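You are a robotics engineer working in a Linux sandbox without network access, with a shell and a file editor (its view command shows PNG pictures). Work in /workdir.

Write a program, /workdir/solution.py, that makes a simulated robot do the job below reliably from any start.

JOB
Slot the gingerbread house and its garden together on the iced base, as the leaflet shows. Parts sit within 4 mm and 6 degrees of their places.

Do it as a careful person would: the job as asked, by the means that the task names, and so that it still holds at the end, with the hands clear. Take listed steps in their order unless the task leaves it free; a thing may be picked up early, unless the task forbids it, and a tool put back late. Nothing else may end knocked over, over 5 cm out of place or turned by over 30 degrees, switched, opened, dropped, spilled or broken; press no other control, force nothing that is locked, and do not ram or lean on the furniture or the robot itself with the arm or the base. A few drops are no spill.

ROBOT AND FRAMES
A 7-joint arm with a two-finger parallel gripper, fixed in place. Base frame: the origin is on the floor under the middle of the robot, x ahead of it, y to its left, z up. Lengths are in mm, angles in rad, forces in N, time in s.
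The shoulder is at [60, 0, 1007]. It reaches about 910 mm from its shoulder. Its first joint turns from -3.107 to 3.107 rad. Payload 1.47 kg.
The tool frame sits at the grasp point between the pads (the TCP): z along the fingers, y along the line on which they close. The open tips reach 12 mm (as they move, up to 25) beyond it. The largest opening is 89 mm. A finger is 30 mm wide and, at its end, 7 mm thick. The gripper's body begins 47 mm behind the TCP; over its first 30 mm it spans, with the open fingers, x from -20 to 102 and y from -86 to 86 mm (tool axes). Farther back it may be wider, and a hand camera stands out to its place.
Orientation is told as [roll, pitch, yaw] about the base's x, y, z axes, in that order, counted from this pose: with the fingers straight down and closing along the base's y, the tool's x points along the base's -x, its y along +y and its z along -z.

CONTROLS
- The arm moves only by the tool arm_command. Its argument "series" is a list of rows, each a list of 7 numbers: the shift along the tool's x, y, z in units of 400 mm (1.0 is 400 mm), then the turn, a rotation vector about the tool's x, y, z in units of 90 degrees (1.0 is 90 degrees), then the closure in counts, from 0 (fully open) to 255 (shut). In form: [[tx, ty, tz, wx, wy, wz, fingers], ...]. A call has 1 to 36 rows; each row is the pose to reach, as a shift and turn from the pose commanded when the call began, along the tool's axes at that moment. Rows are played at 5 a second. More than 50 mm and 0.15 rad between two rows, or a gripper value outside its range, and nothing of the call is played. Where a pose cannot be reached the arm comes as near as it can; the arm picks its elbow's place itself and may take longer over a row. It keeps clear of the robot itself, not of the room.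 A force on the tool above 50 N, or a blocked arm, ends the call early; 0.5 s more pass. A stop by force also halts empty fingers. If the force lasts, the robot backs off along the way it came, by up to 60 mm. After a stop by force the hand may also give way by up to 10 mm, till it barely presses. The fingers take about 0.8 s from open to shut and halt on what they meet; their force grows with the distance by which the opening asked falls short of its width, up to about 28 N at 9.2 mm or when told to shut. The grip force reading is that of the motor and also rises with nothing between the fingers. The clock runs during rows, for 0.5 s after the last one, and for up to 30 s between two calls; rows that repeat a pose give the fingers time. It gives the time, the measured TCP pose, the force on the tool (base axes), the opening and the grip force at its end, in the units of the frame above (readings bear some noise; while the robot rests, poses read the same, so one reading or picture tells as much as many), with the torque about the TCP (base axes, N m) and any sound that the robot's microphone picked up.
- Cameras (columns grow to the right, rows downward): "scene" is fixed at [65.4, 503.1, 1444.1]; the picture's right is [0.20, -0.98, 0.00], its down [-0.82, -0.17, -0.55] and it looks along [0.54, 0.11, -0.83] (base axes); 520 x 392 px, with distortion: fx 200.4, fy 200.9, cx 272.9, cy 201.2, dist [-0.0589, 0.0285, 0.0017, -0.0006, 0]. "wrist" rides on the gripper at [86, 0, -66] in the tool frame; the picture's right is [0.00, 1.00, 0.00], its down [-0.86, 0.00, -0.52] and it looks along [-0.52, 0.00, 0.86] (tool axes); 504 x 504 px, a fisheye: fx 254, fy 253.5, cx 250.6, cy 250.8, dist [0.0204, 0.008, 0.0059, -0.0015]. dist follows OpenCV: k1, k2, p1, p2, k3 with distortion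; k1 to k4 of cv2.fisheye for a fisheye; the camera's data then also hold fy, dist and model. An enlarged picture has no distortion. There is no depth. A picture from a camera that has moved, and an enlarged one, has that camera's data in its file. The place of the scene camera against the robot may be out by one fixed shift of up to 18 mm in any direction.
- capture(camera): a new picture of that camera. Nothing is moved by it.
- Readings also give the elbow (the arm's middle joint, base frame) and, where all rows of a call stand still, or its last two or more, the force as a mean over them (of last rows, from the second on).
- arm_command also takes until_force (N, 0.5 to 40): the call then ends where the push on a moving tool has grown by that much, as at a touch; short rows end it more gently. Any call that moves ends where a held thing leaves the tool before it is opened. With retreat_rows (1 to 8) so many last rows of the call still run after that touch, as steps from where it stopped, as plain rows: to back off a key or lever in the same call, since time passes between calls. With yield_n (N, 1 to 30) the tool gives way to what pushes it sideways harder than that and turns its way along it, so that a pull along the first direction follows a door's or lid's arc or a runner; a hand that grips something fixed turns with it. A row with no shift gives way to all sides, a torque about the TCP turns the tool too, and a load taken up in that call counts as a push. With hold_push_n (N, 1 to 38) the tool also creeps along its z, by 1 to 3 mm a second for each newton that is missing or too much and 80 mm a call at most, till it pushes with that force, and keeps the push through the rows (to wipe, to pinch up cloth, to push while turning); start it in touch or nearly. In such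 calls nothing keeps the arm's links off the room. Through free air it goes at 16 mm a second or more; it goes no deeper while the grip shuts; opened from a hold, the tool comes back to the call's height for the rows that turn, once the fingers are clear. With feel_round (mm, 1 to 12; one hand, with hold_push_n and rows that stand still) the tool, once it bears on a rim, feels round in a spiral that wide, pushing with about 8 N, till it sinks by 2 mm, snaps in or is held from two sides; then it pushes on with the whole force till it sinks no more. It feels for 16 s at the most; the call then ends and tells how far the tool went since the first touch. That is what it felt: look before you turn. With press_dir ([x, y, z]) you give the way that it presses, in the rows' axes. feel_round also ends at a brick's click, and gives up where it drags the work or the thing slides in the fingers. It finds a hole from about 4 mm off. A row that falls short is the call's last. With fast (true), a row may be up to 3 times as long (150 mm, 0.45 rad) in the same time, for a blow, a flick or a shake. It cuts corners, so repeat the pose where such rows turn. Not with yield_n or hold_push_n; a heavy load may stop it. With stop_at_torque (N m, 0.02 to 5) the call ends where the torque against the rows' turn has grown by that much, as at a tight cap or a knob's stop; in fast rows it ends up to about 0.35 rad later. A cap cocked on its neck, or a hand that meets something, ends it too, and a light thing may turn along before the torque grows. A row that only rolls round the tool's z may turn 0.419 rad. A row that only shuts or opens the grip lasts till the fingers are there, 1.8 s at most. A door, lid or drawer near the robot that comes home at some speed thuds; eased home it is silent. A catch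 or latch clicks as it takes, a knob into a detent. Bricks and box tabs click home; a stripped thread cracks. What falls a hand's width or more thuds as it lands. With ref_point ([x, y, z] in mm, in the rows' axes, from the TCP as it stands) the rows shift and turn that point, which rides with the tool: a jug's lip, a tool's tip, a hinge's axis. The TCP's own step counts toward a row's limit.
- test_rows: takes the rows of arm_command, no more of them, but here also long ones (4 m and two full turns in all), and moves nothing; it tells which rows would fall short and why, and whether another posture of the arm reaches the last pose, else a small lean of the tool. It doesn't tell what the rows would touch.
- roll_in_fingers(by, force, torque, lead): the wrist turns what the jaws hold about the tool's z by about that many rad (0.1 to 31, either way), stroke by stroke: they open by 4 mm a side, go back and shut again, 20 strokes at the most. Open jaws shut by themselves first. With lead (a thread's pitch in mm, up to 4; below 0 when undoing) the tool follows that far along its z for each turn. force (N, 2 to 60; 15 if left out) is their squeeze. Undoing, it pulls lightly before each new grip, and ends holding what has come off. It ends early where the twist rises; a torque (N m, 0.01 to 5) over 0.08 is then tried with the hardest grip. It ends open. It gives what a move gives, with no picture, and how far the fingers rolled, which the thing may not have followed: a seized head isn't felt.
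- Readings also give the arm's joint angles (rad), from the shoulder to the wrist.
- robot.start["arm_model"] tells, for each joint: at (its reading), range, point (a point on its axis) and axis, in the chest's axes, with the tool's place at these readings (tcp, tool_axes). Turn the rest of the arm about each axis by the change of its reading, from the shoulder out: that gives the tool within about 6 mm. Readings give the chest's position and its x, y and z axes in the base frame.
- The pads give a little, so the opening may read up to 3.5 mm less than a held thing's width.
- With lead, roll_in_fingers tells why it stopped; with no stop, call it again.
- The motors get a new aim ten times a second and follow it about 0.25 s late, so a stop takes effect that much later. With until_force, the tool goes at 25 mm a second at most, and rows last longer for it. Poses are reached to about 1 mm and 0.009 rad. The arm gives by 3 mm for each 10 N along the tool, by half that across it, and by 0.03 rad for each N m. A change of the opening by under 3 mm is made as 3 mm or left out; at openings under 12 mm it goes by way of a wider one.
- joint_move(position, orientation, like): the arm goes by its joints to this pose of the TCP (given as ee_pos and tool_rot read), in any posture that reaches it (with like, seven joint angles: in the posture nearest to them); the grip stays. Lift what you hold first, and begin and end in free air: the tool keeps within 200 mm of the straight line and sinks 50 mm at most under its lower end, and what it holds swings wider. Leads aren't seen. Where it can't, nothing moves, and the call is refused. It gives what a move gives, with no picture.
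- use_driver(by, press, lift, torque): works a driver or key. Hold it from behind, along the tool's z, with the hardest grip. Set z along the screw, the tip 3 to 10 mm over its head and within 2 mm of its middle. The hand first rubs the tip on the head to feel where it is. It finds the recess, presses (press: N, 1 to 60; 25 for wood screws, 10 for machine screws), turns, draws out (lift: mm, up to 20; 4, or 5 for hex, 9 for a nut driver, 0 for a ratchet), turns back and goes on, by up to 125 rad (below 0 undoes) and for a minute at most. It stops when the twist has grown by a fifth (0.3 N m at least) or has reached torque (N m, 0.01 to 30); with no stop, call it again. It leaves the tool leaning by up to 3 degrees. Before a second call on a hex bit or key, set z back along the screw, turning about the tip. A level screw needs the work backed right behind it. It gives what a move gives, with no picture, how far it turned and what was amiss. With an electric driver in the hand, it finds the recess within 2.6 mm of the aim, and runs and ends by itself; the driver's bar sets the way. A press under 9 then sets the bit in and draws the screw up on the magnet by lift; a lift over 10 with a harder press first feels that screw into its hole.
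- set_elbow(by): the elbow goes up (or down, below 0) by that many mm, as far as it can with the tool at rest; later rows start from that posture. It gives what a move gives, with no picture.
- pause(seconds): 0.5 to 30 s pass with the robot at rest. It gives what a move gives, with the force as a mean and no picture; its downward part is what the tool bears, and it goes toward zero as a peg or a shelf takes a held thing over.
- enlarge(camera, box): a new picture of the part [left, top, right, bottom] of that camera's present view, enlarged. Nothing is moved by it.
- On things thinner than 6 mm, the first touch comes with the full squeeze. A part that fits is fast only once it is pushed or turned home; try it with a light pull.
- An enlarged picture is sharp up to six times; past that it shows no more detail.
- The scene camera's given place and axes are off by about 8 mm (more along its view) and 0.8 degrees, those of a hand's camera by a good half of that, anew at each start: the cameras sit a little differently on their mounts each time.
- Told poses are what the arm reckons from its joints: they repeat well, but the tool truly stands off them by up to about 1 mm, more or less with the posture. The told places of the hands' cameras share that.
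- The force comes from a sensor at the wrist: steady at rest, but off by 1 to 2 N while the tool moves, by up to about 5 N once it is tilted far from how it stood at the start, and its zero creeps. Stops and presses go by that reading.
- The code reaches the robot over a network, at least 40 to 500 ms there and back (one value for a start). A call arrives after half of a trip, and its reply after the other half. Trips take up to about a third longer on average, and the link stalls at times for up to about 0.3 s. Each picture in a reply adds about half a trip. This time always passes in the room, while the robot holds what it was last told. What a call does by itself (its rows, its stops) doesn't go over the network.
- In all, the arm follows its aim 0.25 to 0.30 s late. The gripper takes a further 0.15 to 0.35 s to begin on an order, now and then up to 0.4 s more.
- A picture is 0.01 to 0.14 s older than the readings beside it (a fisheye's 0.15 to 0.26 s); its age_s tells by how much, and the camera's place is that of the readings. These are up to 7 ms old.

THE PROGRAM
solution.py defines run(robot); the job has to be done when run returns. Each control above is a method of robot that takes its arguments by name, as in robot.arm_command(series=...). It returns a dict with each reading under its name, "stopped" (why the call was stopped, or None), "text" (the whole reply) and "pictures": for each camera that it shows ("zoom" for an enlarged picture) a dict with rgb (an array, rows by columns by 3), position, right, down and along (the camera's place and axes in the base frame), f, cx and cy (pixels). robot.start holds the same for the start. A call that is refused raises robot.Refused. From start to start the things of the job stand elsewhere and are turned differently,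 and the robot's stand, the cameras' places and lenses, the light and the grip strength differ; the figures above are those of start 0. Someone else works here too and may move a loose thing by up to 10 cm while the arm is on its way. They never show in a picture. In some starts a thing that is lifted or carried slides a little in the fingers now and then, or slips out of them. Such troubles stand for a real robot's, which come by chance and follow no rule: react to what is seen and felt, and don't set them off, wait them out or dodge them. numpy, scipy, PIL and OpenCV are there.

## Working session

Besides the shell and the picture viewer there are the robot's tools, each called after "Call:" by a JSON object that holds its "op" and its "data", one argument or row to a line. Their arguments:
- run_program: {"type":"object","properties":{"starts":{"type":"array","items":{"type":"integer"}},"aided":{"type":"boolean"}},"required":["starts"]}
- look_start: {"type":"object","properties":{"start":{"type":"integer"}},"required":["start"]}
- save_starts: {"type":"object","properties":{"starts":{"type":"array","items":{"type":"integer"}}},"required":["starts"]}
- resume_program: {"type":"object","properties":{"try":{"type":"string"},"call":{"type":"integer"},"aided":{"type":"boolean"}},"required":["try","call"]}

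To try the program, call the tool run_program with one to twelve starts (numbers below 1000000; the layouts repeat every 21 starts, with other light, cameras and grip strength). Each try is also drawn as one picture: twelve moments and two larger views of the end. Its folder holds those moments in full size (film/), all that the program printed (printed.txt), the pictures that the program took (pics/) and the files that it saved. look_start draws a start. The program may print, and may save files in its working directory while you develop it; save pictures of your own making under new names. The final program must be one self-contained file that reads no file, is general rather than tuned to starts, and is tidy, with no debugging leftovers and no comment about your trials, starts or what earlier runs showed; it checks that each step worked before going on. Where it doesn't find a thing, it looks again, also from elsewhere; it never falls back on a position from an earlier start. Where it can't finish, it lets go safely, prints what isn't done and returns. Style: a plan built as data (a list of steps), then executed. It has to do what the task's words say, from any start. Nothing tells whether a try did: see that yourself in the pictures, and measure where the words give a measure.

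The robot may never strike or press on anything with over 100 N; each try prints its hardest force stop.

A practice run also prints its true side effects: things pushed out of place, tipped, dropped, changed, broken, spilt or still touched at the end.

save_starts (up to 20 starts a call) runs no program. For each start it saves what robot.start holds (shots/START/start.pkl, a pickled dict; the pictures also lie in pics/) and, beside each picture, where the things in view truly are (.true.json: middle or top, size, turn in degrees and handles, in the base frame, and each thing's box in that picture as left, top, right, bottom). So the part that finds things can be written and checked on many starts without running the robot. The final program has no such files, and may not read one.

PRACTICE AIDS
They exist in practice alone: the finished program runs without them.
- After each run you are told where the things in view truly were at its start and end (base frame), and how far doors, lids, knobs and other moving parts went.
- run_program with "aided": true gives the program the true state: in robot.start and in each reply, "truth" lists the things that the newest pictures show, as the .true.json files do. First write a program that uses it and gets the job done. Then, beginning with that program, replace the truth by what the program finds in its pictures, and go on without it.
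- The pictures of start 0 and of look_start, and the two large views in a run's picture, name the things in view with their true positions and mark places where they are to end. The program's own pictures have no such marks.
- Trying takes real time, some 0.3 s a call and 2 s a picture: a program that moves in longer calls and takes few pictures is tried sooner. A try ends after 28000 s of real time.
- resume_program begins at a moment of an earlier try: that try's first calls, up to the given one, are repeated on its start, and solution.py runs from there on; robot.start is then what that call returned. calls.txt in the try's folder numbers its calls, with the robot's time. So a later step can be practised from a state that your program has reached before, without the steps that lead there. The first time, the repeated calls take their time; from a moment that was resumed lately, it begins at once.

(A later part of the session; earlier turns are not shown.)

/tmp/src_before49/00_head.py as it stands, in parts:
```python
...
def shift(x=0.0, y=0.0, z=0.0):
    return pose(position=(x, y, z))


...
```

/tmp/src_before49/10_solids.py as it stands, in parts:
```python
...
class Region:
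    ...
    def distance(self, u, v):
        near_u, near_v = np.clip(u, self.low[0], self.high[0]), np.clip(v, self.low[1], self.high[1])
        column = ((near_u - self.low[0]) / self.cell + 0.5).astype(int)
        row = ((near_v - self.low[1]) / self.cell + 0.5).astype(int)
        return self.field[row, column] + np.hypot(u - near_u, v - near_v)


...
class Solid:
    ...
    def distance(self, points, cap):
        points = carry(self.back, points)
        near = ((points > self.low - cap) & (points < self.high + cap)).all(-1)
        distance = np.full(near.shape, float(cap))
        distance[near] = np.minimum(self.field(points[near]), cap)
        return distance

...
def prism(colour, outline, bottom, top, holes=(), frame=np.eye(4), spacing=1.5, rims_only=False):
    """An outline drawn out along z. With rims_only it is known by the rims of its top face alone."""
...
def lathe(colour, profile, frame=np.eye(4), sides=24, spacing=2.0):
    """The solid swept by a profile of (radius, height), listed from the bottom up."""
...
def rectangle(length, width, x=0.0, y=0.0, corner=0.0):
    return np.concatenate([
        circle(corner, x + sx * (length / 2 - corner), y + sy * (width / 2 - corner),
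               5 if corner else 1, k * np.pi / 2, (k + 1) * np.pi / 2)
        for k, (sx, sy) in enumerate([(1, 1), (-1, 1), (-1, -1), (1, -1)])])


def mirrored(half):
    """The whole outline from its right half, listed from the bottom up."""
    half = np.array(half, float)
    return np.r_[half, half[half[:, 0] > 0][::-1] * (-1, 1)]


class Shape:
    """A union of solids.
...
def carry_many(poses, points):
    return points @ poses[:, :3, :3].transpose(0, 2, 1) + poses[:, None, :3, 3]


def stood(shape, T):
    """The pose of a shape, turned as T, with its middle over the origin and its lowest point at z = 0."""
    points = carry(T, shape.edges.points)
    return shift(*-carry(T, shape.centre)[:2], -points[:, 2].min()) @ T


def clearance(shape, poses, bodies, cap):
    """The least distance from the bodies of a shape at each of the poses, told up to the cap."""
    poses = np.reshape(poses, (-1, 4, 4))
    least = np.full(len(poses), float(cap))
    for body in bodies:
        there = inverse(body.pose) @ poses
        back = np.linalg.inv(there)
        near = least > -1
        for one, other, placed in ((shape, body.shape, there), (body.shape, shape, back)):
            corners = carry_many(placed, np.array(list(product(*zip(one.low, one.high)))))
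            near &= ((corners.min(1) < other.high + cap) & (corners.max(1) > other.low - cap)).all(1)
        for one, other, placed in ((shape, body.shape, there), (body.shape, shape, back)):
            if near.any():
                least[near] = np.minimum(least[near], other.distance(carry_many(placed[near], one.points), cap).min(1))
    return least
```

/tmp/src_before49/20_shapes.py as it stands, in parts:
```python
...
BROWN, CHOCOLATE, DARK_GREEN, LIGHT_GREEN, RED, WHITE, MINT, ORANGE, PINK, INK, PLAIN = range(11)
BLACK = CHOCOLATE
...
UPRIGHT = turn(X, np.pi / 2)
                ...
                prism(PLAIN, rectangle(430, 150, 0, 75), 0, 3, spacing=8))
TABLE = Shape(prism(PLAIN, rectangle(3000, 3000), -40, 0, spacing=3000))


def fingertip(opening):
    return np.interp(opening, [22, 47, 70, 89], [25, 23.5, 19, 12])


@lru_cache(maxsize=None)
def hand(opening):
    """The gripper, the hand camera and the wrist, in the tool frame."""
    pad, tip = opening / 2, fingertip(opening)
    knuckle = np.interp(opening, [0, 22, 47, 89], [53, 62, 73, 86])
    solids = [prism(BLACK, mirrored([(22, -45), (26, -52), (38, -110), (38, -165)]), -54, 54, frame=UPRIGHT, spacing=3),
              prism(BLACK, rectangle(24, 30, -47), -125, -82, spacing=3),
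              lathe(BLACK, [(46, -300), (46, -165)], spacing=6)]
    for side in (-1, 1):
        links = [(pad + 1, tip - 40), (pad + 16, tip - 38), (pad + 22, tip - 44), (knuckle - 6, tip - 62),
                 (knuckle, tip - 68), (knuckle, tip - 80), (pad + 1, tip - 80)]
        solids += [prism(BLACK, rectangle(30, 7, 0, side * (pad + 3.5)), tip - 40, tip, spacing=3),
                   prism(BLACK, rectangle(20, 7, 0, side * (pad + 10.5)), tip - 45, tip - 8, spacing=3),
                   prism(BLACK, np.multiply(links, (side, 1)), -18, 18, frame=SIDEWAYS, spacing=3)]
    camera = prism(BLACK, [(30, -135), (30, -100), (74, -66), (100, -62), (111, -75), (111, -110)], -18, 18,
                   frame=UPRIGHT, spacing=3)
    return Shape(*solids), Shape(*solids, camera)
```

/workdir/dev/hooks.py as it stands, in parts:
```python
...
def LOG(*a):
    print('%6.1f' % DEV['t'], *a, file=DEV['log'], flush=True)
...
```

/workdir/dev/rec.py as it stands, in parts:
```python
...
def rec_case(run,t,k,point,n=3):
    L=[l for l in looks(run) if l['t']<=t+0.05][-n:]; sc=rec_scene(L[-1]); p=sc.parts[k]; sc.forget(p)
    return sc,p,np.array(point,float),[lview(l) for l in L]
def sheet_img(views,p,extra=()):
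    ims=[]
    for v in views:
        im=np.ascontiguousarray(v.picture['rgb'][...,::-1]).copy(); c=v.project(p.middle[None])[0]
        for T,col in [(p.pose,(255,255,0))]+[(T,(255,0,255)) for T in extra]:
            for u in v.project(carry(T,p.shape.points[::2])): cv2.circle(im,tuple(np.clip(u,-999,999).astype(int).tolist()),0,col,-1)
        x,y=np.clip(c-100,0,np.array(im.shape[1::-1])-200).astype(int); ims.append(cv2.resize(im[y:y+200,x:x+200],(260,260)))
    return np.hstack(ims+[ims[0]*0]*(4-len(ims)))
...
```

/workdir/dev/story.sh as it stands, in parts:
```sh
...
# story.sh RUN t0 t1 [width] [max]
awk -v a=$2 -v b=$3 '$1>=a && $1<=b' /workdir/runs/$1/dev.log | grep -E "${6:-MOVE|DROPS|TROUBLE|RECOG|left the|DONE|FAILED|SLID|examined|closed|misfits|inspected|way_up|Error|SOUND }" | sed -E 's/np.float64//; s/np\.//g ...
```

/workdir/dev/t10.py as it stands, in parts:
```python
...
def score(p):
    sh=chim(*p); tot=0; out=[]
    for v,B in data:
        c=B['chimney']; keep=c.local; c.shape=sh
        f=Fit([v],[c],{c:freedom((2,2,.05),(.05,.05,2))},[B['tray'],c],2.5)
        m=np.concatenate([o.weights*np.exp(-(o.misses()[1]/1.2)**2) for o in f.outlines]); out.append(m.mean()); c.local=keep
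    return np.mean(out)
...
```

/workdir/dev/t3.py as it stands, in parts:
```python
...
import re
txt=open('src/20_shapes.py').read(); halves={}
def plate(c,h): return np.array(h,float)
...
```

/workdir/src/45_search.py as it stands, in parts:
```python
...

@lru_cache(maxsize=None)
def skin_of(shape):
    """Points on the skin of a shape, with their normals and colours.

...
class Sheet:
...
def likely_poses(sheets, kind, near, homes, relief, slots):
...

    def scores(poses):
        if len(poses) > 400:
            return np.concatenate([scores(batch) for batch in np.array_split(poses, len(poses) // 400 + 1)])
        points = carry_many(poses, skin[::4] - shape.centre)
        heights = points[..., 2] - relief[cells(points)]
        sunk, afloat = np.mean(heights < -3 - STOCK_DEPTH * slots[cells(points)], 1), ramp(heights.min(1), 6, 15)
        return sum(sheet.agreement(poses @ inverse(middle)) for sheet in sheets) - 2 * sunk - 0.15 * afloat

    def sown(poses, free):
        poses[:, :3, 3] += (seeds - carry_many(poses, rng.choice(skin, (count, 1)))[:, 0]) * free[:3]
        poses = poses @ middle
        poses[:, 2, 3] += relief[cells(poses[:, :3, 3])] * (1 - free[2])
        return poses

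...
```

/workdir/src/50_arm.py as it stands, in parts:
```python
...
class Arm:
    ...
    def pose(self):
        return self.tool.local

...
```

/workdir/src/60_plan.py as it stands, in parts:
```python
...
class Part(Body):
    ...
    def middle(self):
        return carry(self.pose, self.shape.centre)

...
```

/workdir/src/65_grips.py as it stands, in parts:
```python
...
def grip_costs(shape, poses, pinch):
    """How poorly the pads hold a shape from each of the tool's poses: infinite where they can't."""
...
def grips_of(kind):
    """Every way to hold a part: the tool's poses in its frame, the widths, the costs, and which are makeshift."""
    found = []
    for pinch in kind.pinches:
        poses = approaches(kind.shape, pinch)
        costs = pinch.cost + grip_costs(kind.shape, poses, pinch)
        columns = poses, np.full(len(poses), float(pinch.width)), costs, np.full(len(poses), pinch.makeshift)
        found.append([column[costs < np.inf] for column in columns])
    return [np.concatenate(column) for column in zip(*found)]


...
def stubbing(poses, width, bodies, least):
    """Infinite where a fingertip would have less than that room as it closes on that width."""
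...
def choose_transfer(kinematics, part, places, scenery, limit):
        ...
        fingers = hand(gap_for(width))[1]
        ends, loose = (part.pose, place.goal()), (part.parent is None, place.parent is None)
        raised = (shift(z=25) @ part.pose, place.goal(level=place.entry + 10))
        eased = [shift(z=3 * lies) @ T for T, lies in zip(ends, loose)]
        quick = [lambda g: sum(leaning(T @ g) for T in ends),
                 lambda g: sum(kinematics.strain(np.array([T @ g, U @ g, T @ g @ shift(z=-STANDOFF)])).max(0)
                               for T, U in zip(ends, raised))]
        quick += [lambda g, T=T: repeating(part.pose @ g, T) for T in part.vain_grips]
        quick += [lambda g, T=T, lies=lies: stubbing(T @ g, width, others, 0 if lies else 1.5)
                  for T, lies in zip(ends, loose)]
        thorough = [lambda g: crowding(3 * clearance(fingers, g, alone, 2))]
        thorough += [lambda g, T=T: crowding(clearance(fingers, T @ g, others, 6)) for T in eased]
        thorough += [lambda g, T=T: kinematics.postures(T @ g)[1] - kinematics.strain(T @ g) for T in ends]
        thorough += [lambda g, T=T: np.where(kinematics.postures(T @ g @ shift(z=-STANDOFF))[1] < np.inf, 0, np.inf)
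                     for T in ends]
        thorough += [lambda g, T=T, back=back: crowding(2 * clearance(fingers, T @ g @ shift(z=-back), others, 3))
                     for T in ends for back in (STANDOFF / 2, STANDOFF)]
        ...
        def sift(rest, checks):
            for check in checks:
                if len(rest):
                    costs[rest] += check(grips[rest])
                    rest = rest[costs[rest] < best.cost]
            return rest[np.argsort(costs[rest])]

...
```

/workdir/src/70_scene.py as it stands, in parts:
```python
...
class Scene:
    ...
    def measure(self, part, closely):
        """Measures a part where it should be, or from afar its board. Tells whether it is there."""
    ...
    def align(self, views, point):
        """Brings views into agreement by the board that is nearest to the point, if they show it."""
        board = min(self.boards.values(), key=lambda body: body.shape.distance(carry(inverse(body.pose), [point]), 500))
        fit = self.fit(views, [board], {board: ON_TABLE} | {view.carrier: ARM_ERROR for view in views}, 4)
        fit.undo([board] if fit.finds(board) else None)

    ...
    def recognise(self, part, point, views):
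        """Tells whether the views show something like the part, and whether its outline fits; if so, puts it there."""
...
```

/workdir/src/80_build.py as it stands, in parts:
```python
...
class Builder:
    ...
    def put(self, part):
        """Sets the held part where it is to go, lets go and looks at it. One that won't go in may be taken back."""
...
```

```bash
cd /workdir; cat src/30_views.py src/40_fit.py; cat dev/t57.py | head -40
```

```text
# ---------------------------------------------------------------------------------------------
# Pictures
# ---------------------------------------------------------------------------------------------

def likeness(colour, pixels):
    """How much white-balanced pixels, with white near 1, look like one of the kit's colours."""
    top, bottom = pixels.max(-1), pixels.min(-1)
    red, green, blue = np.moveaxis(pixels, -1, 0)
    hue = np.arctan2(np.sqrt(3) * (green - blue), 2 * red - green - blue) / DEG
    strength = (top - bottom) / (top + 0.05)

    def tinted(low, high, least, soft=5):
        return ramp(hue, low - soft, low) * ramp(-hue, -high - soft, -high) * ramp(strength, 0.6 * least, least)

    if colour == BROWN:
        return tinted(13, 36, 0.33)
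    if colour == ORANGE:
        return tinted(20, 45, 0.5)
    if colour == RED:
        return tinted(-14, 6, 0.4)
    if colour == PINK:
        return np.maximum(tinted(-14, 6, 0.4), tinted(-18, 26, 0.16, 8) * ramp(-strength, -0.55, -0.45))
    if colour == LIGHT_GREEN:
        return tinted(72, 108, 0.35, 8)
    if colour == DARK_GREEN:
        return tinted(120, 160, 0.45, 8)
    if colour == MINT:
        return tinted(115, 165, 0.13, 12) * ramp(-strength, -0.55, -0.42) * ramp(top, 0.2, 0.35)
    if colour == CHOCOLATE:
        return ramp(-top, -0.5, -0.35)
    return ramp(-strength, -0.2, -0.1) * ramp(top, 0.35, 0.55)


class Camera(Frame):
    """Where a camera sits, and the gains that take out its colour cast."""

    def __init__(self, local):
        super().__init__(local)
        self.gains = np.ones(3)


def told_pose(picture):
    axes = np.c_[picture["right"], picture["down"], picture["along"]]
    return pose(Rotation.from_matrix(axes).as_matrix(), picture["position"])


class View:
    """A picture, with the camera that took it, what carried that camera, and the hand as it was."""

    def __init__(self, picture, camera, carrier, hand_body):
        self.picture, self.camera, self.carrier, self.hand = picture, camera, carrier, hand_body
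        self.height, self.width = picture["rgb"].shape[:2]
        self.focus = np.array([picture["f"], picture.get("fy", picture["f"])])
        self.middle = np.array([picture["cx"], picture["cy"]])
        self.balance()

    def balance(self):
        pixels = self.picture["rgb"] * self.camera.gains
        self.pixels = (pixels / max(np.percentile(pixels.min(-1), 85), 110)).astype(np.float32)

    @property
    def pose(self):
        return self.carrier.pose @ self.camera.local

    def project(self, points):
        x, y, z = np.moveaxis(carry(inverse(self.pose), points), -1, 0)
        model, k = self.picture.get("model"), self.picture.get("dist")
        if model == "fisheye":
            radius = np.hypot(x, y) + 1e-9
            angle = np.arctan2(radius, z)
            bent = angle * np.polyval([k[3], k[2], k[1], k[0], 1], np.minimum(angle, 1.5) ** 2) / radius
            a, b = x * bent, y * bent
        else:
            a, b = x / np.maximum(z, 1e-3), y / np.maximum(z, 1e-3)
        if model == "radial":
            square = np.minimum(a * a + b * b, 9)
            bent = np.maximum(np.polyval([k[4], k[1], k[0], 1], square), 0.8)
            a, b = (a * bent + 2 * k[2] * a * b + k[3] * (square + 2 * a * a),
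                    b * bent + 2 * k[3] * a * b + k[2] * (square + 2 * b * b))
        return np.stack([a, b], -1) * self.focus + self.middle

    def shows(self, places, border=2.0):
        inside = ((places > border) & (places < np.array([self.width, self.height]) - 1 - border)).all(-1)
        if self.picture.get("model") == "fisheye":
            inside &= np.linalg.norm(places - self.middle, axis=-1) < 275
        return inside

    def sample(self, places, image=None):
        places = np.clip(places, -10, 1000).astype(np.float32)
        return cv2.remap(self.pixels if image is None else image, places[..., 0], places[..., 1],
                         cv2.INTER_LINEAR, borderMode=cv2.BORDER_REPLICATE)

    def cover(self, bodies, margin=0.0):
        """The pixels that the bodies may cover."""
        mask = np.zeros((self.height, self.width), np.uint8)
        eye = inverse(self.pose)
        for body in bodies:
            for solid in body.shape.solids:
                points = carry(body.pose, solid.edges.points)
                seen = carry(eye, points)
                points = points[unit(seen)[:, 2] > 0.15]
                if len(points) > 2:
                    hull = cv2.convexHull(np.clip(self.project(points), -5000, 5000).astype(np.int32))
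                    width = np.clip(2 * margin * self.focus[0] / np.linalg.norm(seen, axis=1).mean(), 1, 80)
                    cv2.fillConvexPoly(mask, hull, 1)
                    cv2.polylines(mask, [hull], True, 1, int(width))
        return mask

    def trace(self, points, bodies):
        """How far the rays to the points go, and the colour of what they meet."""
        origin = self.pose[:3, 3]
        rays = unit(points - origin)
        depth, colour = np.full(len(rays), np.inf), np.full(len(rays), -1)
        for body in list(bodies) + [self.hand]:
            T = body.pose
            for solid in body.shape.solids:
                hit = solid.hit(carry(inverse(T), origin), rays @ T[:3, :3], 1.5 if body is self.hand else 0)
                colour[hit < depth] = solid.colour
                depth = np.minimum(depth, hit)
        return depth, colour


# ---------------------------------------------------------------------------------------------
# Measuring poses by fitting outlines to pictures
# ---------------------------------------------------------------------------------------------

def freedom(shifts, degrees):
    """How far a frame may be off, along and about its own axes."""
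    return np.r_[np.broadcast_to(shifts, 3), np.broadcast_to(degrees, 3) * DEG] + 1e-6


class Outline:
    """The part of a body's outline that a view should show, and where the picture has it.

    A bright ground eats into an outline and a dark one adds to it: it has grown by that many mm.
    """

    def __init__(self, view, body, scenery, growth):
        self.view, self.body, self.growth = view, body, growth
        T, edges, eye = body.pose, body.shape.edges, view.pose[:3, 3]
        rays = unit(edges.points - carry(inverse(T), eye))
        left, right = (edges.left * rays).sum(1), (edges.right * rays).sum(1)
        across = np.cross(edges.tangents, rays)
        keep = (left * right < 0) & (np.linalg.norm(across, axis=1) > 0.25) & (edges.colours != PLAIN)
        keep &= view.shows(view.project(carry(T, edges.points)), 6)
        outward = unit(across * np.sign((across * (edges.left + edges.right)).sum(1))[:, None])[keep]
        points, colours = edges.points[keep], edges.colours[keep]
        distance = np.linalg.norm(carry(T, points) - eye, axis=1)
        depth, behind = view.trace(carry(T, points + 0.8 * outward), scenery)
        clear = (depth > distance - 1) & ((behind != colours) | (colours == WHITE))
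        depth, behind = view.trace(carry(T, points - 1.5 * outward), [b for b in scenery if b is not body])
        clear &= (depth > distance - 1) & ((behind != colours) | (colours == WHITE))
        self.points, self.outward, self.colours = body.as_seen(points[clear]), outward[clear], colours[clear]
        self.tangents = edges.tangents[keep][clear]
        self.places = self.normals = self.scales = self.weights = None

    def search(self, reach):
        """Looks for each edge point in the picture, up to reach mm to either side."""
        view, T, points = self.view, self.body.pose, self.points + self.growth * self.outward
        places = view.project(carry(T, points))
        along = unit(view.project(carry(T, points + 0.1 * self.tangents)) - places)
        normals = along[:, ::-1] * (1, -1)
        scales = ((view.project(carry(T, points + 0.1 * self.outward)) - places) * normals).sum(1) / 0.1
        normals, scales = normals * np.sign(scales)[:, None], np.abs(scales)
        span = np.clip(reach * scales, 1.5, 70)
        offsets = np.arange(-np.ceil(span.max()) - 6, np.ceil(span.max()) + 6.1, 0.5)
        line = places[:, None] + offsets[:, None] * normals[:, None]
        profile = sum(view.sample(line + k * along[:, None]) for k in (-1, 0, 1)) / 3
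        slope = np.linalg.norm(gaussian_filter1d(profile, 1.6, axis=1, order=1), axis=2)
        like = np.zeros(slope.shape)
        for colour in np.unique(self.colours):
            like[self.colours == colour] = likeness(colour, profile[self.colours == colour])
        brightness = profile.min(2)
        inner = np.where((offsets < 0) & (offsets > -span[:, None] - 6), brightness, 0).max(1, keepdims=True)
        like *= np.where(self.colours[:, None] == WHITE, ramp(brightness / (inner + 0.01), 0.65, 0.85), 1)
        like = uniform_filter1d(like, 4, axis=1)
        peak = (slope >= np.roll(slope, 1, 1)) & (slope > np.roll(slope, -1, 1))
        border = np.maximum(np.roll(like, 5, 1) * (1 - np.roll(like, -6, 1)), self.body.shape.gloss)
        score = peak * ramp(slope, 0.008, 0.05) * border
        score *= (np.abs(offsets) <= span[:, None]) * view.shows(line, 3)
        best = np.argmax(score * (1 - 0.6 * (offsets / span[:, None]) ** 2), 1).clip(1, len(offsets) - 2)
        rows = np.arange(len(best))
        before, at, after = (slope[rows, best + k] for k in (-1, 0, 1))
        found = offsets[best] + 0.25 * np.clip((before - after) / (before - 2 * at + after - 1e-9), -1, 1)
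        self.places, self.normals, self.scales = places + found[:, None] * normals, normals, scales + 1e-6
        self.weights = ramp(score[rows, best], 0.08, 0.5)

    def misses(self):
        """By how many pixels each edge point misses, and how that changes as the point shifts."""
        points = carry(self.body.pose, self.points + self.growth * self.outward)
        places = self.view.project(points + np.r_[np.zeros((1, 3)), 0.01 * np.eye(3)][:, None])
        offsets = ((places - self.places) * self.normals).sum(2)
        return points, offsets[0], (offsets[1:] - offsets[0]).T / 0.01

    def matched(self):
        return self.weights * (np.abs(self.misses()[1]) < 0.6 + 0.45 * self.scales)


class Fit:
    """Moves the free frames till the bodies' outlines lie on the edges in the views.

    An edge has no say in a shift that hardly moves it, such as a shift along a plate seen edge on.
    """

    FAINT, GROWTH = 0.12, 0.15

    def __init__(self, views, bodies, free, scenery, reach, priors=None):
        self.free, self.before = free, {frame: frame.local for frame in free}
        self.priors = self.before | (priors or {})
        self.outlines = []
        reaches = [reach * 0.55 ** k for k in range(8) if reach * 0.55 ** k > 0.8] + [0.7, 0.7]
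        for k, reach in enumerate(reaches):
            if k % 2 == 0:
                growths = {(outline.view, outline.body): outline.growth for outline in self.outlines}
                outlines = [Outline(*pair, scenery, growths.get(pair, 0)) for pair in product(views, bodies)]
                self.outlines = [outline for outline in outlines if len(outline.points) > 3]
            for outline in self.outlines:
                outline.search(reach)
            for tolerance in (0.6, 0.3, 0.2, 0.15):
                self.improve(reach * tolerance)

    def improve(self, tolerance):
        frames, growths = list(self.free), [outline.growth for outline in self.outlines]
        stiffness = np.concatenate([self.free[frame] for frame in frames] + [[self.GROWTH] * len(growths)]) ** -2
        information = np.diag(stiffness)
        pull = stiffness * np.concatenate([between(self.priors[frame], frame.local) for frame in frames] + [growths])
        for outline, which in zip(self.outlines, np.eye(len(growths))):
            points, misses, slopes = outline.misses()
            rates = np.zeros((len(points), len(frames), 6))
            for k, frame in enumerate(frames):
                view = outline.view
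                sign = outline.body.rides_on(frame) - (view.carrier.rides_on(frame) or frame is view.camera)
                if sign:
                    T = view.pose if frame is view.camera else frame.pose
                    own = slopes @ T[:3, :3]
                    own *= np.abs(unit(own)) > self.FAINT
                    rates[:, k] = sign * np.c_[own, np.cross(carry(inverse(T), points), own)]
            rates = np.c_[rates.reshape(len(points), -1), np.outer(outline.scales, which)]
            weights = outline.weights / (1 + (misses / (0.3 + tolerance * outline.scales)) ** 2) ** 2
            weights = weights / (0.7 + 0.2 * outline.scales) ** 2
            information += rates.T @ (weights[:, None] * rates)
            pull += rates.T @ (weights * misses)
        steps, grown = np.split(np.linalg.solve(information, -pull), [6 * len(frames)])
        for frame, step in zip(frames, steps.reshape(-1, 6)):
            frame.local = frame.local @ twist(step)
        for outline, step in zip(self.outlines, grown):
            outline.growth = np.clip(outline.growth + step, -0.7, 0.4)

    def undo(self, frames=None):
        for frame in self.free if frames is None else frames:
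            frame.local = self.before[frame]

    def support(self, body, top=np.inf):
        """How many of the body's edge points, up to that height on it, were found in place, and what share that is."""
        matches = [outline.matched()[outline.points[:, 2] < top] for outline in self.outlines if outline.body is body]
        matches = np.concatenate(matches + [[0]])
        return matches.sum(), matches.mean() / body.shape.clarity

    def finds(self, body):
        found, share = self.support(body)
        return found >= 15 and share >= 0.4

    def doubts(self, body):
        """Tells whether a view that should show much of the body doesn't."""
        return any(outline.matched().mean() < 0.3 * body.shape.clarity
                   for outline in self.outlines if outline.body is body and len(outline.points) >= 40)


exec(open('/workdir/dev/rec.py').read().split("def rec_case")[0])
def state_scene(run,t):
    S=[s for s in pickle.load(open(f'/workdir/runs/{run}/states.pkl','rb')) if s['t']<=t+.05][-1]
    sc=Scene.__new__(Scene); sc.mover=FakeMover(); sc.mover.kinematics=Kinematics(S['start'])
    sc.table=Body('table',TABLE,np.eye(4)); sc.leaflet=Body('leaflet',LEAFLET,np.eye(4)); sc.boards={k:Body(k,s[0],np.eye(4)) for k,s in BOARDS.items()}; sc.base=sc.boards['base']
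    sc.parts=[Part(s,np.eye(4)) for s in PLAN]; named={b.name:b for b in sc.parts+list(sc.boards.values())+[sc.table,sc.leaflet]}; sc.bodies=[]
    for n,T,p in S['bodies']: named[n].put(T)
    for n,T,p in S['bodies']: named[n].put(T,named.get(p)); sc.bodies.append(named[n])
    return sc
if __name__=='__main__':
    sc=state_scene('039_start52',1872.8); pl=Planner(sc); p=sc.parts[2]; K=sc.mover.kinematics
    print(show(sc,p,pl.best(p,pl.own_places(p))))
    print(show(sc,p,pl.best(p,[Place(p.pose,sc.base,9)])))
    grips,widths,c=grips_of(p.kind); others=[b for b in sc.bodies if b is not p]
    g=grips[(widths==30)&(lean_of(p.pose@grips)<66*DEG)]; H=hand(40)[1]
    for T in (p.pose,p.home(sc.base)):
        a=stubbing(T@g,30,others,1.5)==0; b=clearance(H,T@g,others,6)>1.5; q,w=K.postures(T@g)
        print(len(g),a.sum(),b.sum(),(a&b).sum(),(w<99).sum(),(a&b&(w<99)).sum())
        for k in np.flatnonzero(a&b)[:12]: print('   ',g[k][:3,3].round(),g[k][:3,0].round(1),'%.0f'%(lean_of(T@g[k])/DEG),q[k],w[k])
```

```bash
cd /workdir; python3 - <<'E'
import sys
sys.path.insert(0,'/workdir/dev'); from ed import sub
sub('20_shapes.py','''TABLE = Shape(prism(PLAIN, rectangle(3000, 3000), -40, 0, spacing=3000))
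''','''TABLE = Shape(prism(PLAIN, rectangle(3000, 3000), -40, 0, spacing=3000))
WRIST = (prism(BLACK, mirrored([(22, -45), (26, -52), (38, -110), (38, -165)]), -54, 54, frame=UPRIGHT, spacing=3),
         prism(BLACK, rectangle(24, 30, -47), -125, -82, spacing=3),
         lathe(BLACK, [(46, -300), (46, -165)], spacing=6))
HAND_CAMERA = prism(BLACK, [(30, -135), (30, -100), (74, -66), (100, -62), (111, -75), (111, -110)], -18, 18,
                    frame=UPRIGHT, spacing=3)
''')
sub('20_shapes.py','''@lru_cache(maxsize=None)
def hand(opening):
    """The gripper, the hand camera and the wrist, in the tool frame."""''','''@lru_cache(maxsize=10)
def hand(opening):
    """The gripper and the wrist in the tool frame, without and with the hand camera."""''')
sub('20_shapes.py','''    solids = [prism(BLACK, mirrored([(22, -45), (26, -52), (38, -110), (38, -165)]), -54, 54, frame=UPRIGHT, spacing=3),
              prism(BLACK, rectangle(24, 30, -47), -125, -82, spacing=3),
              lathe(BLACK, [(46, -300), (46, -165)], spacing=6)]
''','''    solids = list(WRIST)
''')
sub('20_shapes.py','''    camera = prism(BLACK, [(30, -135), (30, -100), (74, -66), (100, -62), (111, -75), (111, -110)], -18, 18,
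                   frame=UPRIGHT, spacing=3)
    return Shape(*solids), Shape(*solids, camera)''','''    return Shape(*solids), Shape(*solids, HAND_CAMERA)''')
sub('10_solids.py','''def stood(shape, T):''','''def in_batches(measure, poses, size):
    """A measure of many poses, taken of a few at a time to spare memory."""
    return np.concatenate([measure(batch) for batch in np.array_split(poses, len(poses) // size + 1)])


def stood(shape, T):''')
sub('10_solids.py','''                least[near] = np.minimum(least[near], other.distance(carry_many(placed[near], one.points), cap).min(1))
''','''                gaps = in_batches(lambda T: other.distance(carry_many(T, one.points), cap).min(1), placed[near], 30)
                least[near] = np.minimum(least[near], gaps)
''')
sub('45_search.py','''    def scores(poses):
        if len(poses) > 400:
            return np.concatenate([scores(batch) for batch in np.array_split(poses, len(poses) // 400 + 1)])
        points''','''    def score(poses):
        points''')
sub('45_search.py','''    def sown(poses, free):''','''    def scores(poses):
        return in_batches(score, poses, 400)

    def sown(poses, free):''')
sub('65_grips.py','''pinch.cost + grip_costs(kind.shape, poses, pinch)''','''pinch.cost + in_batches(lambda batch: grip_costs(kind.shape, batch, pinch), poses, 150)''')
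sub('65_grips.py','''        quick += [lambda g, T=T, lies=lies: stubbing(T @ g, width, others, 0 if lies else 1.5)''','''        quick += [lambda g, T=T, lies=lies: stubbing(T @ g, width, others, 0 if lies else 1.5)''')
sub('65_grips.py','''costs[rest] += check(grips[rest])''','''costs[rest] += in_batches(check, grips[rest], 4000)''')
E
cat >> dev/mem.py <<'E'
E
./build.sh; python3 dev/mem.py
```

```text
libs rss 78 peak 78 cpu 0.5
loaded rss 151 peak 151 cpu 0.9
9 hands rss 176 peak 176 cpu 1.1
2424 rss 179 peak 179 cpu 2.9
30575 rss 191 peak 190 cpu 5.7
4320 rss 196 peak 196 cpu 6.0
18400 rss 199 peak 203 cpu 7.3
11960 rss 201 peak 206 cpu 10.0
30566 rss 205 peak 207 cpu 14.2
17996 rss 207 peak 211 cpu 15.4
29522 rss 214 peak 214 cpu 20.1
18712 rss 219 peak 223 cpu 21.6
12994 rss 219 peak 226 cpu 22.7
left dark tree half rss 221 peak 226 cpu 23.1
right dark tree half rss 222 peak 226 cpu 23.1
left light tree half rss 224 peak 226 cpu 24.6
right light tree half rss 225 peak 226 cpu 24.9
left candy cane rss 225 peak 226 cpu 25.5
right candy cane rss 225 peak 226 cpu 26.2
left fence rss 225 peak 226 cpu 26.5
right fence rss 225 peak 226 cpu 26.7
None [ 0.  0. 33.]
aside rss 225 peak 226 cpu 27.3
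slide rss 225 peak 226 cpu 27.3
```

```bash
cd /workdir; cat >> dev/hooks.py <<'E'
_run4 = run
def run(robot):
    import resource
    _run4(robot); LOG('PEAK MB', resource.getrusage(0).ru_maxrss // 1024)
E
for r in runs/049*; do echo == $r; grep -E "TROUBLE|FAILED|SLID|UNTANG|RECOG|left the" $r/dev.log | sed -E 's/np.float64//; s/np\.//g; s/array//g; s/ +/ /g; s/stopped in row//; s/the held thing left the tool; the commanded pose is/LEFT/' | cut -c1-110; grep DONE $r/dev.log | awk '{printf "%s ", $NF}'; echo; grep -c PROBE $r/dev.log; done
```

```text
== runs/049_start126
 90.8 RECOGNISE (True_, False_) [830. 80. 768.] [959.3 34.7 767.2] [-0.49 -0.53 0.7 ] 
 117.5 RECOGNISE (False_, False_) [959. 35. 767.] [959.3 34.7 767.2] [-0.49 -0.53 0.7 ] 
 145.8 RECOGNISE (False_, False_) [ 734. -188. 768.] [959.3 34.7 767.2] [-0.49 -0.53 0.7 ] 
 172.2 TROUBLE the arm didn't get through
 175.3 TROUBLE the arm didn't get through
 186.6 RECOGNISE (True_, False_) [-138. 720. 768.] [-80.8 808.7 759.1] [ 0.56 0.74 -0.36] 
 205.4 RECOGNISE (False_, False_) [-81. 809. 759.] [-80.8 808.7 759.1] [ 0.56 0.74 -0.36] 
 246.5 RECOGNISE (True_, False_) [978. 24. 768.] [1150.1 75.8 759.7] [-0.83 0.56 0.03] 
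 246.5 RECOGNISE (True_, False_) [1150. 76. 760.] [1151.8 76.4 758.4] [-0.96 -0.26 -0.02] 
 246.5 RECOGNISE (True_, False_) [1152. 76. 758.] [1155.1 77.2 757.5] [-0.77 -0.64 -0.04] 
 302.2 RECOGNISE (True_, False_) [435. 404. 768.] [408.9 434.9 773.3] [-0.45 0.84 -0.29] 
 320.6 RECOGNISE (True_, False_) [409. 435. 773.] [405.7 436.9 772.4] [ 0.38 -0.54 -0.75] 
 346.9 RECOGNISE (True_, False_) [406. 437. 772.] [463.8 485.7 769.4] [-0.69 -0.04 -0.72] 
 384.2 RECOGNISE (False_, False_) [185. 592. 768.] [463.8 485.7 769.4] [-0.69 -0.04 -0.72] 
 414.2 RECOGNISE (False_, False_) [642. 166. 768.] [463.8 485.7 769.4] [-0.69 -0.04 -0.72] 
 476.3 RECOGNISE (True_, True_) [830. 84. 768.] [818.1 81.8 769.6] [ 0. -0.01 1. ] 
1 1 1 1 1 1 1 1 1 1 1 1 1 1 1 1 1 
23
== runs/049_start127
 84.3 RECOGNISE (True_, True_) [382. 312. 768.] [383.5 308.8 769.4] [-0. -0. 1.] 
 630.4 TROUBLE the right roof panel isn't where it was
 670.5 RECOGNISE (True_, True_) [733. 203. 768.] [682.1 269.5 771.9] [-0. -0.01 1. ] 
1 1 1 1 1 1 1 3 1 1 1 1 1 1 1 1 1 
24
== runs/049_start128
 80.4 RECOGNISE (True_, True_) [734. 108. 767.] [773.3 76.6 753. ] [ 0.4 0.9 -0.15] 
1 1 1 1 1 4 1 1 1 1 1 1 1 1 1 1 1 
31
== runs/049_start129
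 82.6 RECOGNISE (True_, False_) [550. 4. 768.] [535. 12.4 758.1] [-0.89 0.46 0.03] 
 102.5 RECOGNISE (True_, True_) [535. 12. 758.] [545.2 14.6 769.5] [-0. -0. 1.] 
1 1 1 1 1 1 1 1 1 1 
10
== runs/049_start130
 91.7 RECOGNISE (False_, True_) [ 578. -416. 768.] [ 578.5 -404.2 768.8] [-0.02 -0.02 1. ] 
1 1 1 1 1 1 1 1 1 1 1 1 1 1 1 1 1 
25
== runs/049_start131
 90.8 RECOGNISE (True_, True_) [ 554. -376. 767.] [ 554.5 -370.3 768.4] [0. 0.01 1. ] 
1 1 1 1 1 1 1 1 1 1 1 1 1 1 1 1 1 
19
== runs/049_start132
 86.0 RECOGNISE (False_, True_) [ 542. -388. 768.] [ 544.1 -369.5 769.5] [0.02 0.01 1. ] 
 514.9 TROUBLE the right roof panel isn't where it was
 544.1 RECOGNISE (True_, True_) [ 510. -244. 768.] [ 456.8 -225.2 772.1] [ 0. -0. 1.] 
 675.8 TROUBLE the chimney isn't where it was put
1 1 1 1 1 1 1 3 1 1 1 1 1 1 1 1 1 
20
== runs/049_start133
 80.5 RECOGNISE (True_, False_) [550. 40. 768.] [556.3 59.2 776.1] [ 0.98 -0.13 -0.14] 
 100.6 RECOGNISE (True_, True_) [556. 59. 776.] [538.6 34.6 769.2] [ 0. -0.01 1. ] 
2 1 1 1 1 1 1 1 1 1 1 1 1 1 1 1 1 
22
== runs/049_start134
 88.3 RECOGNISE (True_, True_) [606. -96. 766.] [ 593.8 -104.3 768.2] [ 0. -0. 1.] 
 767.1 STOP  9: LEFT [0.7, -0.1, 0.8] w 2.0
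 767.1 TROUBLE the arm didn't get through
 786.4 RECOGNISE (True_, False_) [371. 551. 766.] [366.2 532.7 776.9] [ 0.72 -0.15 -0.68] 
 804.9 RECOGNISE (True_, False_) [366. 533. 777.] [400.5 492.8 778.3] [-0.92 -0.17 -0.35] 
 829.1 RECOGNISE (True_, False_) [401. 493. 778.] [397.2 490.6 780.2] [-0.97 0.08 -0.21] 
1 1 1 1 1 1 1 1 1 1 
15
== runs/049_start135
 87.4 RECOGNISE (False_, True_) [742. 56. 768.] [731.5 61.5 768.8] [0. 0. 1.] 
 654.0 STOP  3: LEFT [0.0, -0.5, 0.0] w 24.4
 654.0 TROUBLE the arm didn't get through
 740.9 STOP  11: LEFT [0.5, -0.2, 0.1] w 1.6
 740.9 TROUBLE the arm didn't get through
 756.5 RECOGNISE (True_, True_) [265. 643. 768.] [260.4 656.5 792.5] [-0. 0.01 1. ] 
1818.6 STOP  5: LEFT [-0.8, 0.3, -0.8] w 0.0
1818.6 TROUBLE the right candy cane didn't come up
1857.2 TROUBLE the right candy cane isn't where it was
1892.8 TROUBLE the fingers met something at the right candy cane
1 1 1 1 1 1 2 1 2 3 1 1 1 1 1 1 1 2 5 
28
== runs/049_start136
 89.9 RECOGNISE (True_, False_) [530. -44. 768.] [522.8 -46.4 754.2] [ 0.53 0.81 -0.25] 
 121.5 RECOGNISE (True_, True_) [523. -46. 754.] [533.8 -43.7 769.6] [-0. -0. 1.] 
1 1 1 1 1 1 1 1 1 1 1 1 1 1 1 1 1 
19
== runs/049_start137
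 80.1 RECOGNISE (True_, True_) [386. 136. 768.] [395. 143.1 773. ] [0.26 0.38 0.89] 
1 1 1 1 1 1 1 1 1 1 1 1 1 3 1 1 1 
21
```

```bash
cd /workdir; cat dev/pics.py | head -30; cat dev/rec.py | head -60; ls runs/049_start126/film; sed -n 1,60p runs/049_start126/dev.log | cut -c1-170
```

```text
"""pics.py run t0 t1 [max] : a sheet of the pictures taken between two times"""
exec(open('/workdir/dev/S.py').read())
L=[l for l in looks(sys.argv[1]) if float(sys.argv[2])<=l['t']<=float(sys.argv[3])][:int(sys.argv[4]) if len(sys.argv)>4 else 8]
ims=[]
for l in L:
    im=cv2.resize(cv2.imread(l['file']),(400,400)); cv2.putText(im,'%.0f %s'%(l['t'],l['cam']),(4,16),0,0.55,(0,255,255),2); ims.append(im)
while len(ims)%4: ims.append(ims[0]*0)
cv2.imwrite('/workdir/v/a.png',np.vstack([np.hstack(ims[k:k+4]) for k in range(0,len(ims),4)]))
exec(open('/workdir/dev/lay.py').read())
def rec_scene(l):
    B=lbodies(l); sc=Scene.__new__(Scene); sc.table=B['table']; sc.boards={k:B[k] for k in ('base','rack','tray')}; sc.base=B['base']
    sc.mover=FakeMover(); sc.mover.kinematics=Kinematics(pickle.load(open('/workdir/runs/040_start69/states.pkl','rb'))[0]['start'])
    sc.parts=[Part(s,B[s.label].pose if s.label in B else np.eye(4)) for s in PLAN]
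    sc.bodies=[b for b in B.values() if b.name not in [s.label for s in PLAN]]+[p for p in sc.parts if p.name in B]
    return sc
def rec_case(run,t,k,point,n=3):
    L=[l for l in looks(run) if l['t']<=t+0.05][-n:]; sc=rec_scene(L[-1]); p=sc.parts[k]; sc.forget(p)
    return sc,p,np.array(point,float),[lview(l) for l in L]
def sheet_img(views,p,extra=()):
    ims=[]
    for v in views:
        im=np.ascontiguousarray(v.picture['rgb'][...,::-1]).copy(); c=v.project(p.middle[None])[0]
        for T,col in [(p.pose,(255,255,0))]+[(T,(255,0,255)) for T in extra]:
            for u in v.project(carry(T,p.shape.points[::2])): cv2.circle(im,tuple(np.clip(u,-999,999).astype(int).tolist()),0,col,-1)
        x,y=np.clip(c-100,0,np.array(im.shape[1::-1])-200).astype(int); ims.append(cv2.resize(im[y:y+200,x:x+200],(260,260)))
    return np.hstack(ims+[ims[0]*0]*(4-len(ims)))
CASES=[('038_start23',1477.9,13,(560,272,788),4),('038_start23',1506.7,13,(554,346,763),4),('038_start23',1582.0,13,(546,352,768),3),('038_start23',1602.5,13,(552,345,768),4),
 ('038_start26',1485.3,13,(405,-97,768),3),('038_start26',1506.0,13,(394,-88,788),4),('038_start26',1594.8,13,(397,-85,768),3),('038_start25',1576.5,15,(495,290,768),3),
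 ('035_start0',1078.5,13,(550,194,768),3),('036_start4',2603.5,13,(474,-154,768),3),('036_start6',5819.2,13,(434,-63,768),3)]
if __name__=='__main__':
    out=[]
    for i in map(int,sys.argv[1:]):
        sc,p,point,views=rec_case(*CASES[i]); t0=time.time(); r=sc.recognise(p,point,views); print(i,r,p.middle.round(),p.pose[:3,2],'%.0fs'%(time.time()-t0)); out.append(sheet_img(views,p))
    cv2.imwrite('v/a.png',np.vstack(out[:4]))
00_0s.png
01_51s.png
02_87s.png
03_170s.png
04_287s.png
05_431s.png
06_672s.png
07_940s.png
08_1227s.png
09_1434s.png
10_1676s.png
11_1956s.png
   2.1   vote 1 75 1.03 [454. 400.] -51
   2.1   vote 1 75 1.10 [438. 400.] -51
   2.1   route [0. 0. 0.] [0. 0. 0.] 0.1s
  12.0   jump True [ 1.48 -0.6   0.03  2.33  0.02  0.98 -0.01]
  14.6   jump True [ 0.79 -0.6   0.01  2.33  0.02  0.98 -0.02]
  18.0   jump True [ 0.12 -0.61  0.    2.33  0.    0.97  0.  ]
  18.0   vote 4 75 0.85 [430. 408.] -51
  18.0   vote 4 33 0.65 [258. 672.] -45
  18.0   vote 4 44 0.94 [686. 220.] -45
  18.0   vote 4 48 1.03 [678. 424.] -36
  18.0   route [0. 0. 0.] [0. 0. 0.] 0.1s
  29.0   fit001 0.4s base 1423/0.92
  29.0         base [0.99 4.62 6.8  0.33 0.67 0.63] 
  29.0   route [-0.  0.  0.] [0. 0. 0.] 0.1s
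  36.8   elbow [ 0.59  0.69  0.61  1.32 -0.66  1.6  -0.8 ] [ 0.69  0.66  0.45  1.32 -0.57  1.56 -0.85] 2.1s
  36.8   route [0. 0. 0.] [0. 0. 0.] 0.1s
  45.5   route [0. 0. 0.] [-0. -0.  0.] 0.1s
  56.9   fit002 1.2s base 4447/0.94
  56.9         base [ 5.71 -3.07 -5.91 -0.31 -0.66  0.36] 
  56.9         Camera [ 1.27 -2.73  5.74  0.07  0.92  0.17] 
  56.9   route [ 0. -0.  0.] [0. 0. 0.] 0.1s
  61.8   fit003 1.1s rack 302/0.80 left_side_wall 187/0.97 right_side_wall 221/0.99 door 86/0.87 back_gable 166/0.81 front_gable 244/0.91 left_dark_tree_half 85/0.85 righ
  61.8         rack [ 8.86  6.48 -0.06  0.17  0.11 -1.81] 
  65.0   elbow [ 0.86  0.56  0.68  1.31 -0.35  1.39 -1.69] [ 0.99  0.52  0.48  1.31 -0.24  1.37 -1.75] 3.2s
  65.0   route [0. 0. 0.] [ 0. -0.  0.] 0.1s
  71.3   fit004 0.7s tray 349/0.88 left_roof_panel 363/0.90 right_roof_panel 336/0.83 chimney 107/0.57 left_candy_cane 126/0.90 right_candy_cane 101/0.64
  71.3         tray [ 7.84 -1.37 -0.63  0.14  0.01 -0.52] 
  71.3   vote 1 75 1.23 [454. 400.] -51
  71.3   fit005 3.3s base 2823/0.97 rack 360/0.56 left_side_wall 175/0.98 right_side_wall 166/0.99 door 79/0.73 back_gable 183/0.92 front_gable 190/0.85 left_dark_tree_ha
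  71.3         Camera [-11.03   5.63   6.82   0.47   0.94   0.51] 
  71.3   oddities [[830.0, 80.0, 768.0], [734.0, -188.0, 768.0], [-138.0, 720.0, 768.0], [978.0, 24.0, 768.0], [-258.0, 792.0, 768.0], [-210.0, 784.0, 768.0]]
  71.3   route [-0.  0.  0.] [0. 0. 0.] 0.1s
  81.5   route [0. 0. 0.] [0. 0. 0.] 0.1s
  87.1   route [0. 0. 0.] [0. 0. 0.] 0.1s
  90.8   fit006 0.2s tray 374/0.96
  90.8         tray [-0.18 -1.1   0.44 -0.15 -0.01  0.02] 
  90.8         Frame [ 0.08  0.13 -0.14 -0.01  0.03  0.01] 
  90.8         Frame [ 0.2  -0.06 -0.01  0.01  0.05  0.03] 
  90.8   fit007 0.2s snowman 166/0.30
  90.8         Frame [-1.4   1.5   0.69 -2.63  2.13 -0.99] 
  90.8   fit008 0.2s snowman 104/0.22
  90.8         Frame [-0.19 -0.67 -0.99  0.53 -1.15 -0.03] 
  90.8   fit009 0.2s snowman 44/0.08
  90.8         Frame [-0.6   0.76 -1.55  0.21 -1.45 -2.14] 
  90.8   fit010 0.2s snowman 123/0.25
  90.8         Frame [-1.04  0.43  0.02  7.91  6.29  1.91] 
  90.8   fit011 0.2s snowman 54/0.10
  90.8         Frame [-0.44  1.33 -1.05 -6.3   0.93 -1.44] 
  90.8   fit012 0.2s snowman 33/0.06
  90.8         Frame [ 0.49  2.06  1.   -0.68  0.93 -0.03] 
  90.8   fit013 0.2s snowman 64/0.12
  90.8         Frame [ 2.56 -1.2  -0.67  2.35  5.06 -0.55] 
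  90.8   fit014 0.2s snowman 72/0.15
  90.8         Frame [ 0.41 -1.49 -1.46  1.5   0.05 -0.18] 
  90.8   fit015 0.2s snowman 59/0.12
  90.8         Frame [ 4.66  1.75  0.67 -3.97  2.51  0.34] 
  90.8   fit016 0.1s 
  90.8         Frame [0. 0. 0. 0. 0. 0.] 
  90.8   fit017 0.2s snowman 169/0.31
  90.8         Frame [-0.38  0.5  -0.   -1.73 -1.15 -1.36] 
```

View /workdir/runs/049_start126/film.png

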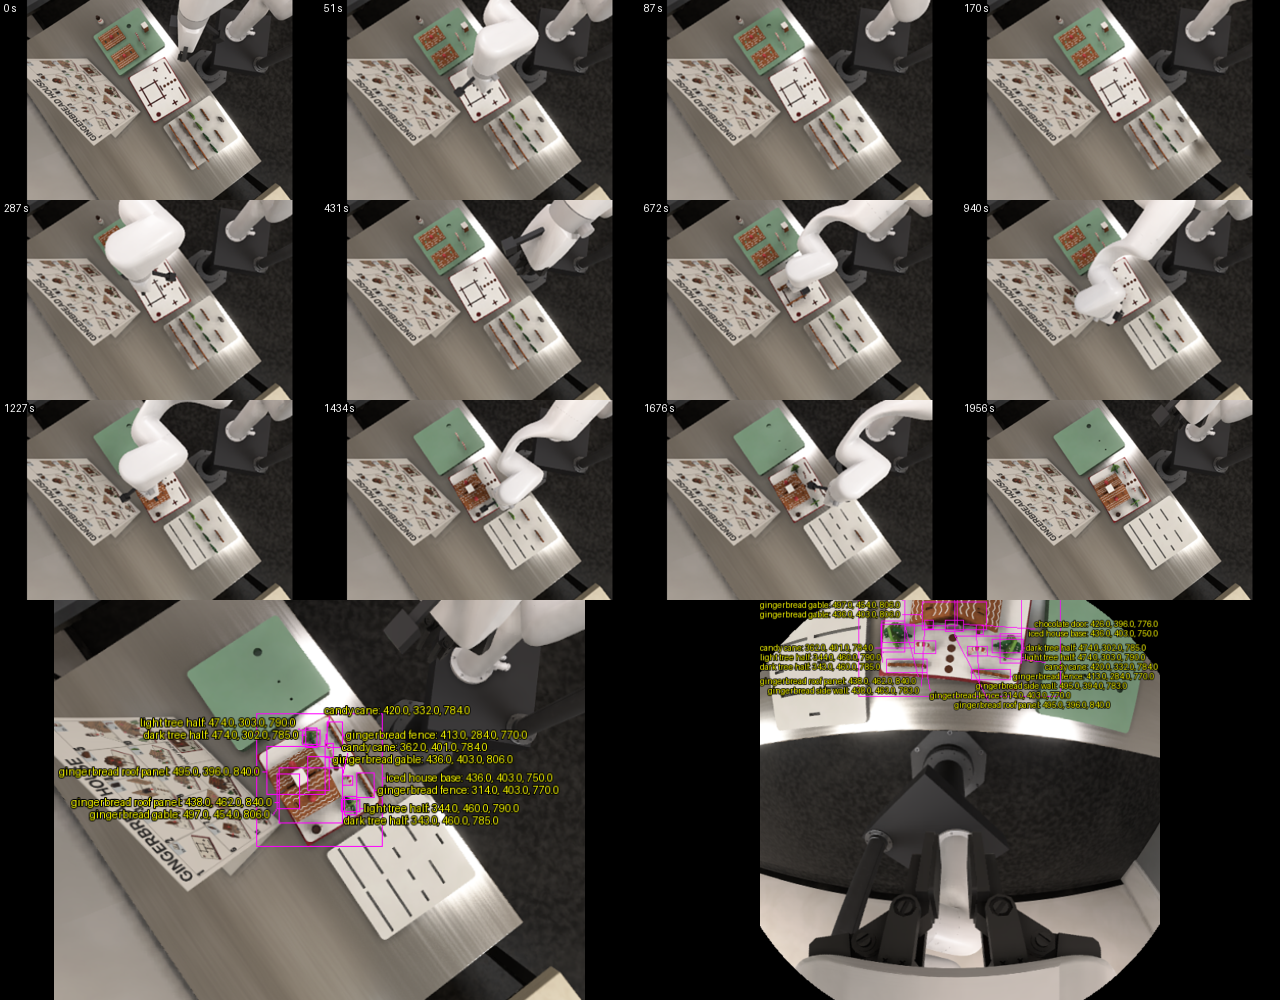

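```bash
cd /workdir; cat > dev/t70.py <<'E'
exec(open('/workdir/dev/rec.py').read().split("CASES=")[0])
C=[('049_start126',90.8,5,(830,80,768),3),('049_start129',82.6,5,(550,4,768),3),('049_start133',80.5,5,(550,40,768),3),('049_start136',89.9,5,(530,-44,768),3),('049_start137',80.1,5,(386,136,768),3),('049_start128',80.4,5,(734,108,767),3),('049_start130',91.7,5,(578,-416,768),3),('049_start135',87.4,5,(742,56,768),3)]
out=[]
for i in map(int,sys.argv[1:]):
    sc,p,point,views=rec_case(*C[i]); t0=time.time(); sc.align(views,point); r=sc.recognise(p,point,views); print(i,r,p.middle.round(),p.pose[:3,2],'%.0fs'%(time.time()-t0))
    if not r[1]: p.put(shift(*point[:2],740))
    out.append(sheet_img(views,p))
cv2.imwrite('v/a.png',np.vstack(out[:4]))
E
python3 dev/t70.py 0 1 2 3
```

```text
Traceback (most recent call last):
  File "/workdir/dev/t70.py", line 5, in <module>
    sc,p,point,views=rec_case(*C[i]); t0=time.time(); sc.align(views,point); r=sc.recognise(p,point,views); print(i,r,p.middle.round(),p.pose[:3,2],'%.0fs'%(time.time()-t0))
                                                      ~~~~~~~~^^^^^^^^^^^^^
  File "/workdir/src/70_scene.py", line 396, in align
    fit = self.fit(views, [board], {board: ON_TABLE} | {view.carrier: ARM_ERROR for view in views}, 4)
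  File "/workdir/src/70_scene.py", line 219, in fit
    height, fixed = self.table.position[2], self.eyes.cameras["scene"]
                                            ^^^^^^^^^
AttributeError: 'Scene' object has no attribute 'eyes'
```

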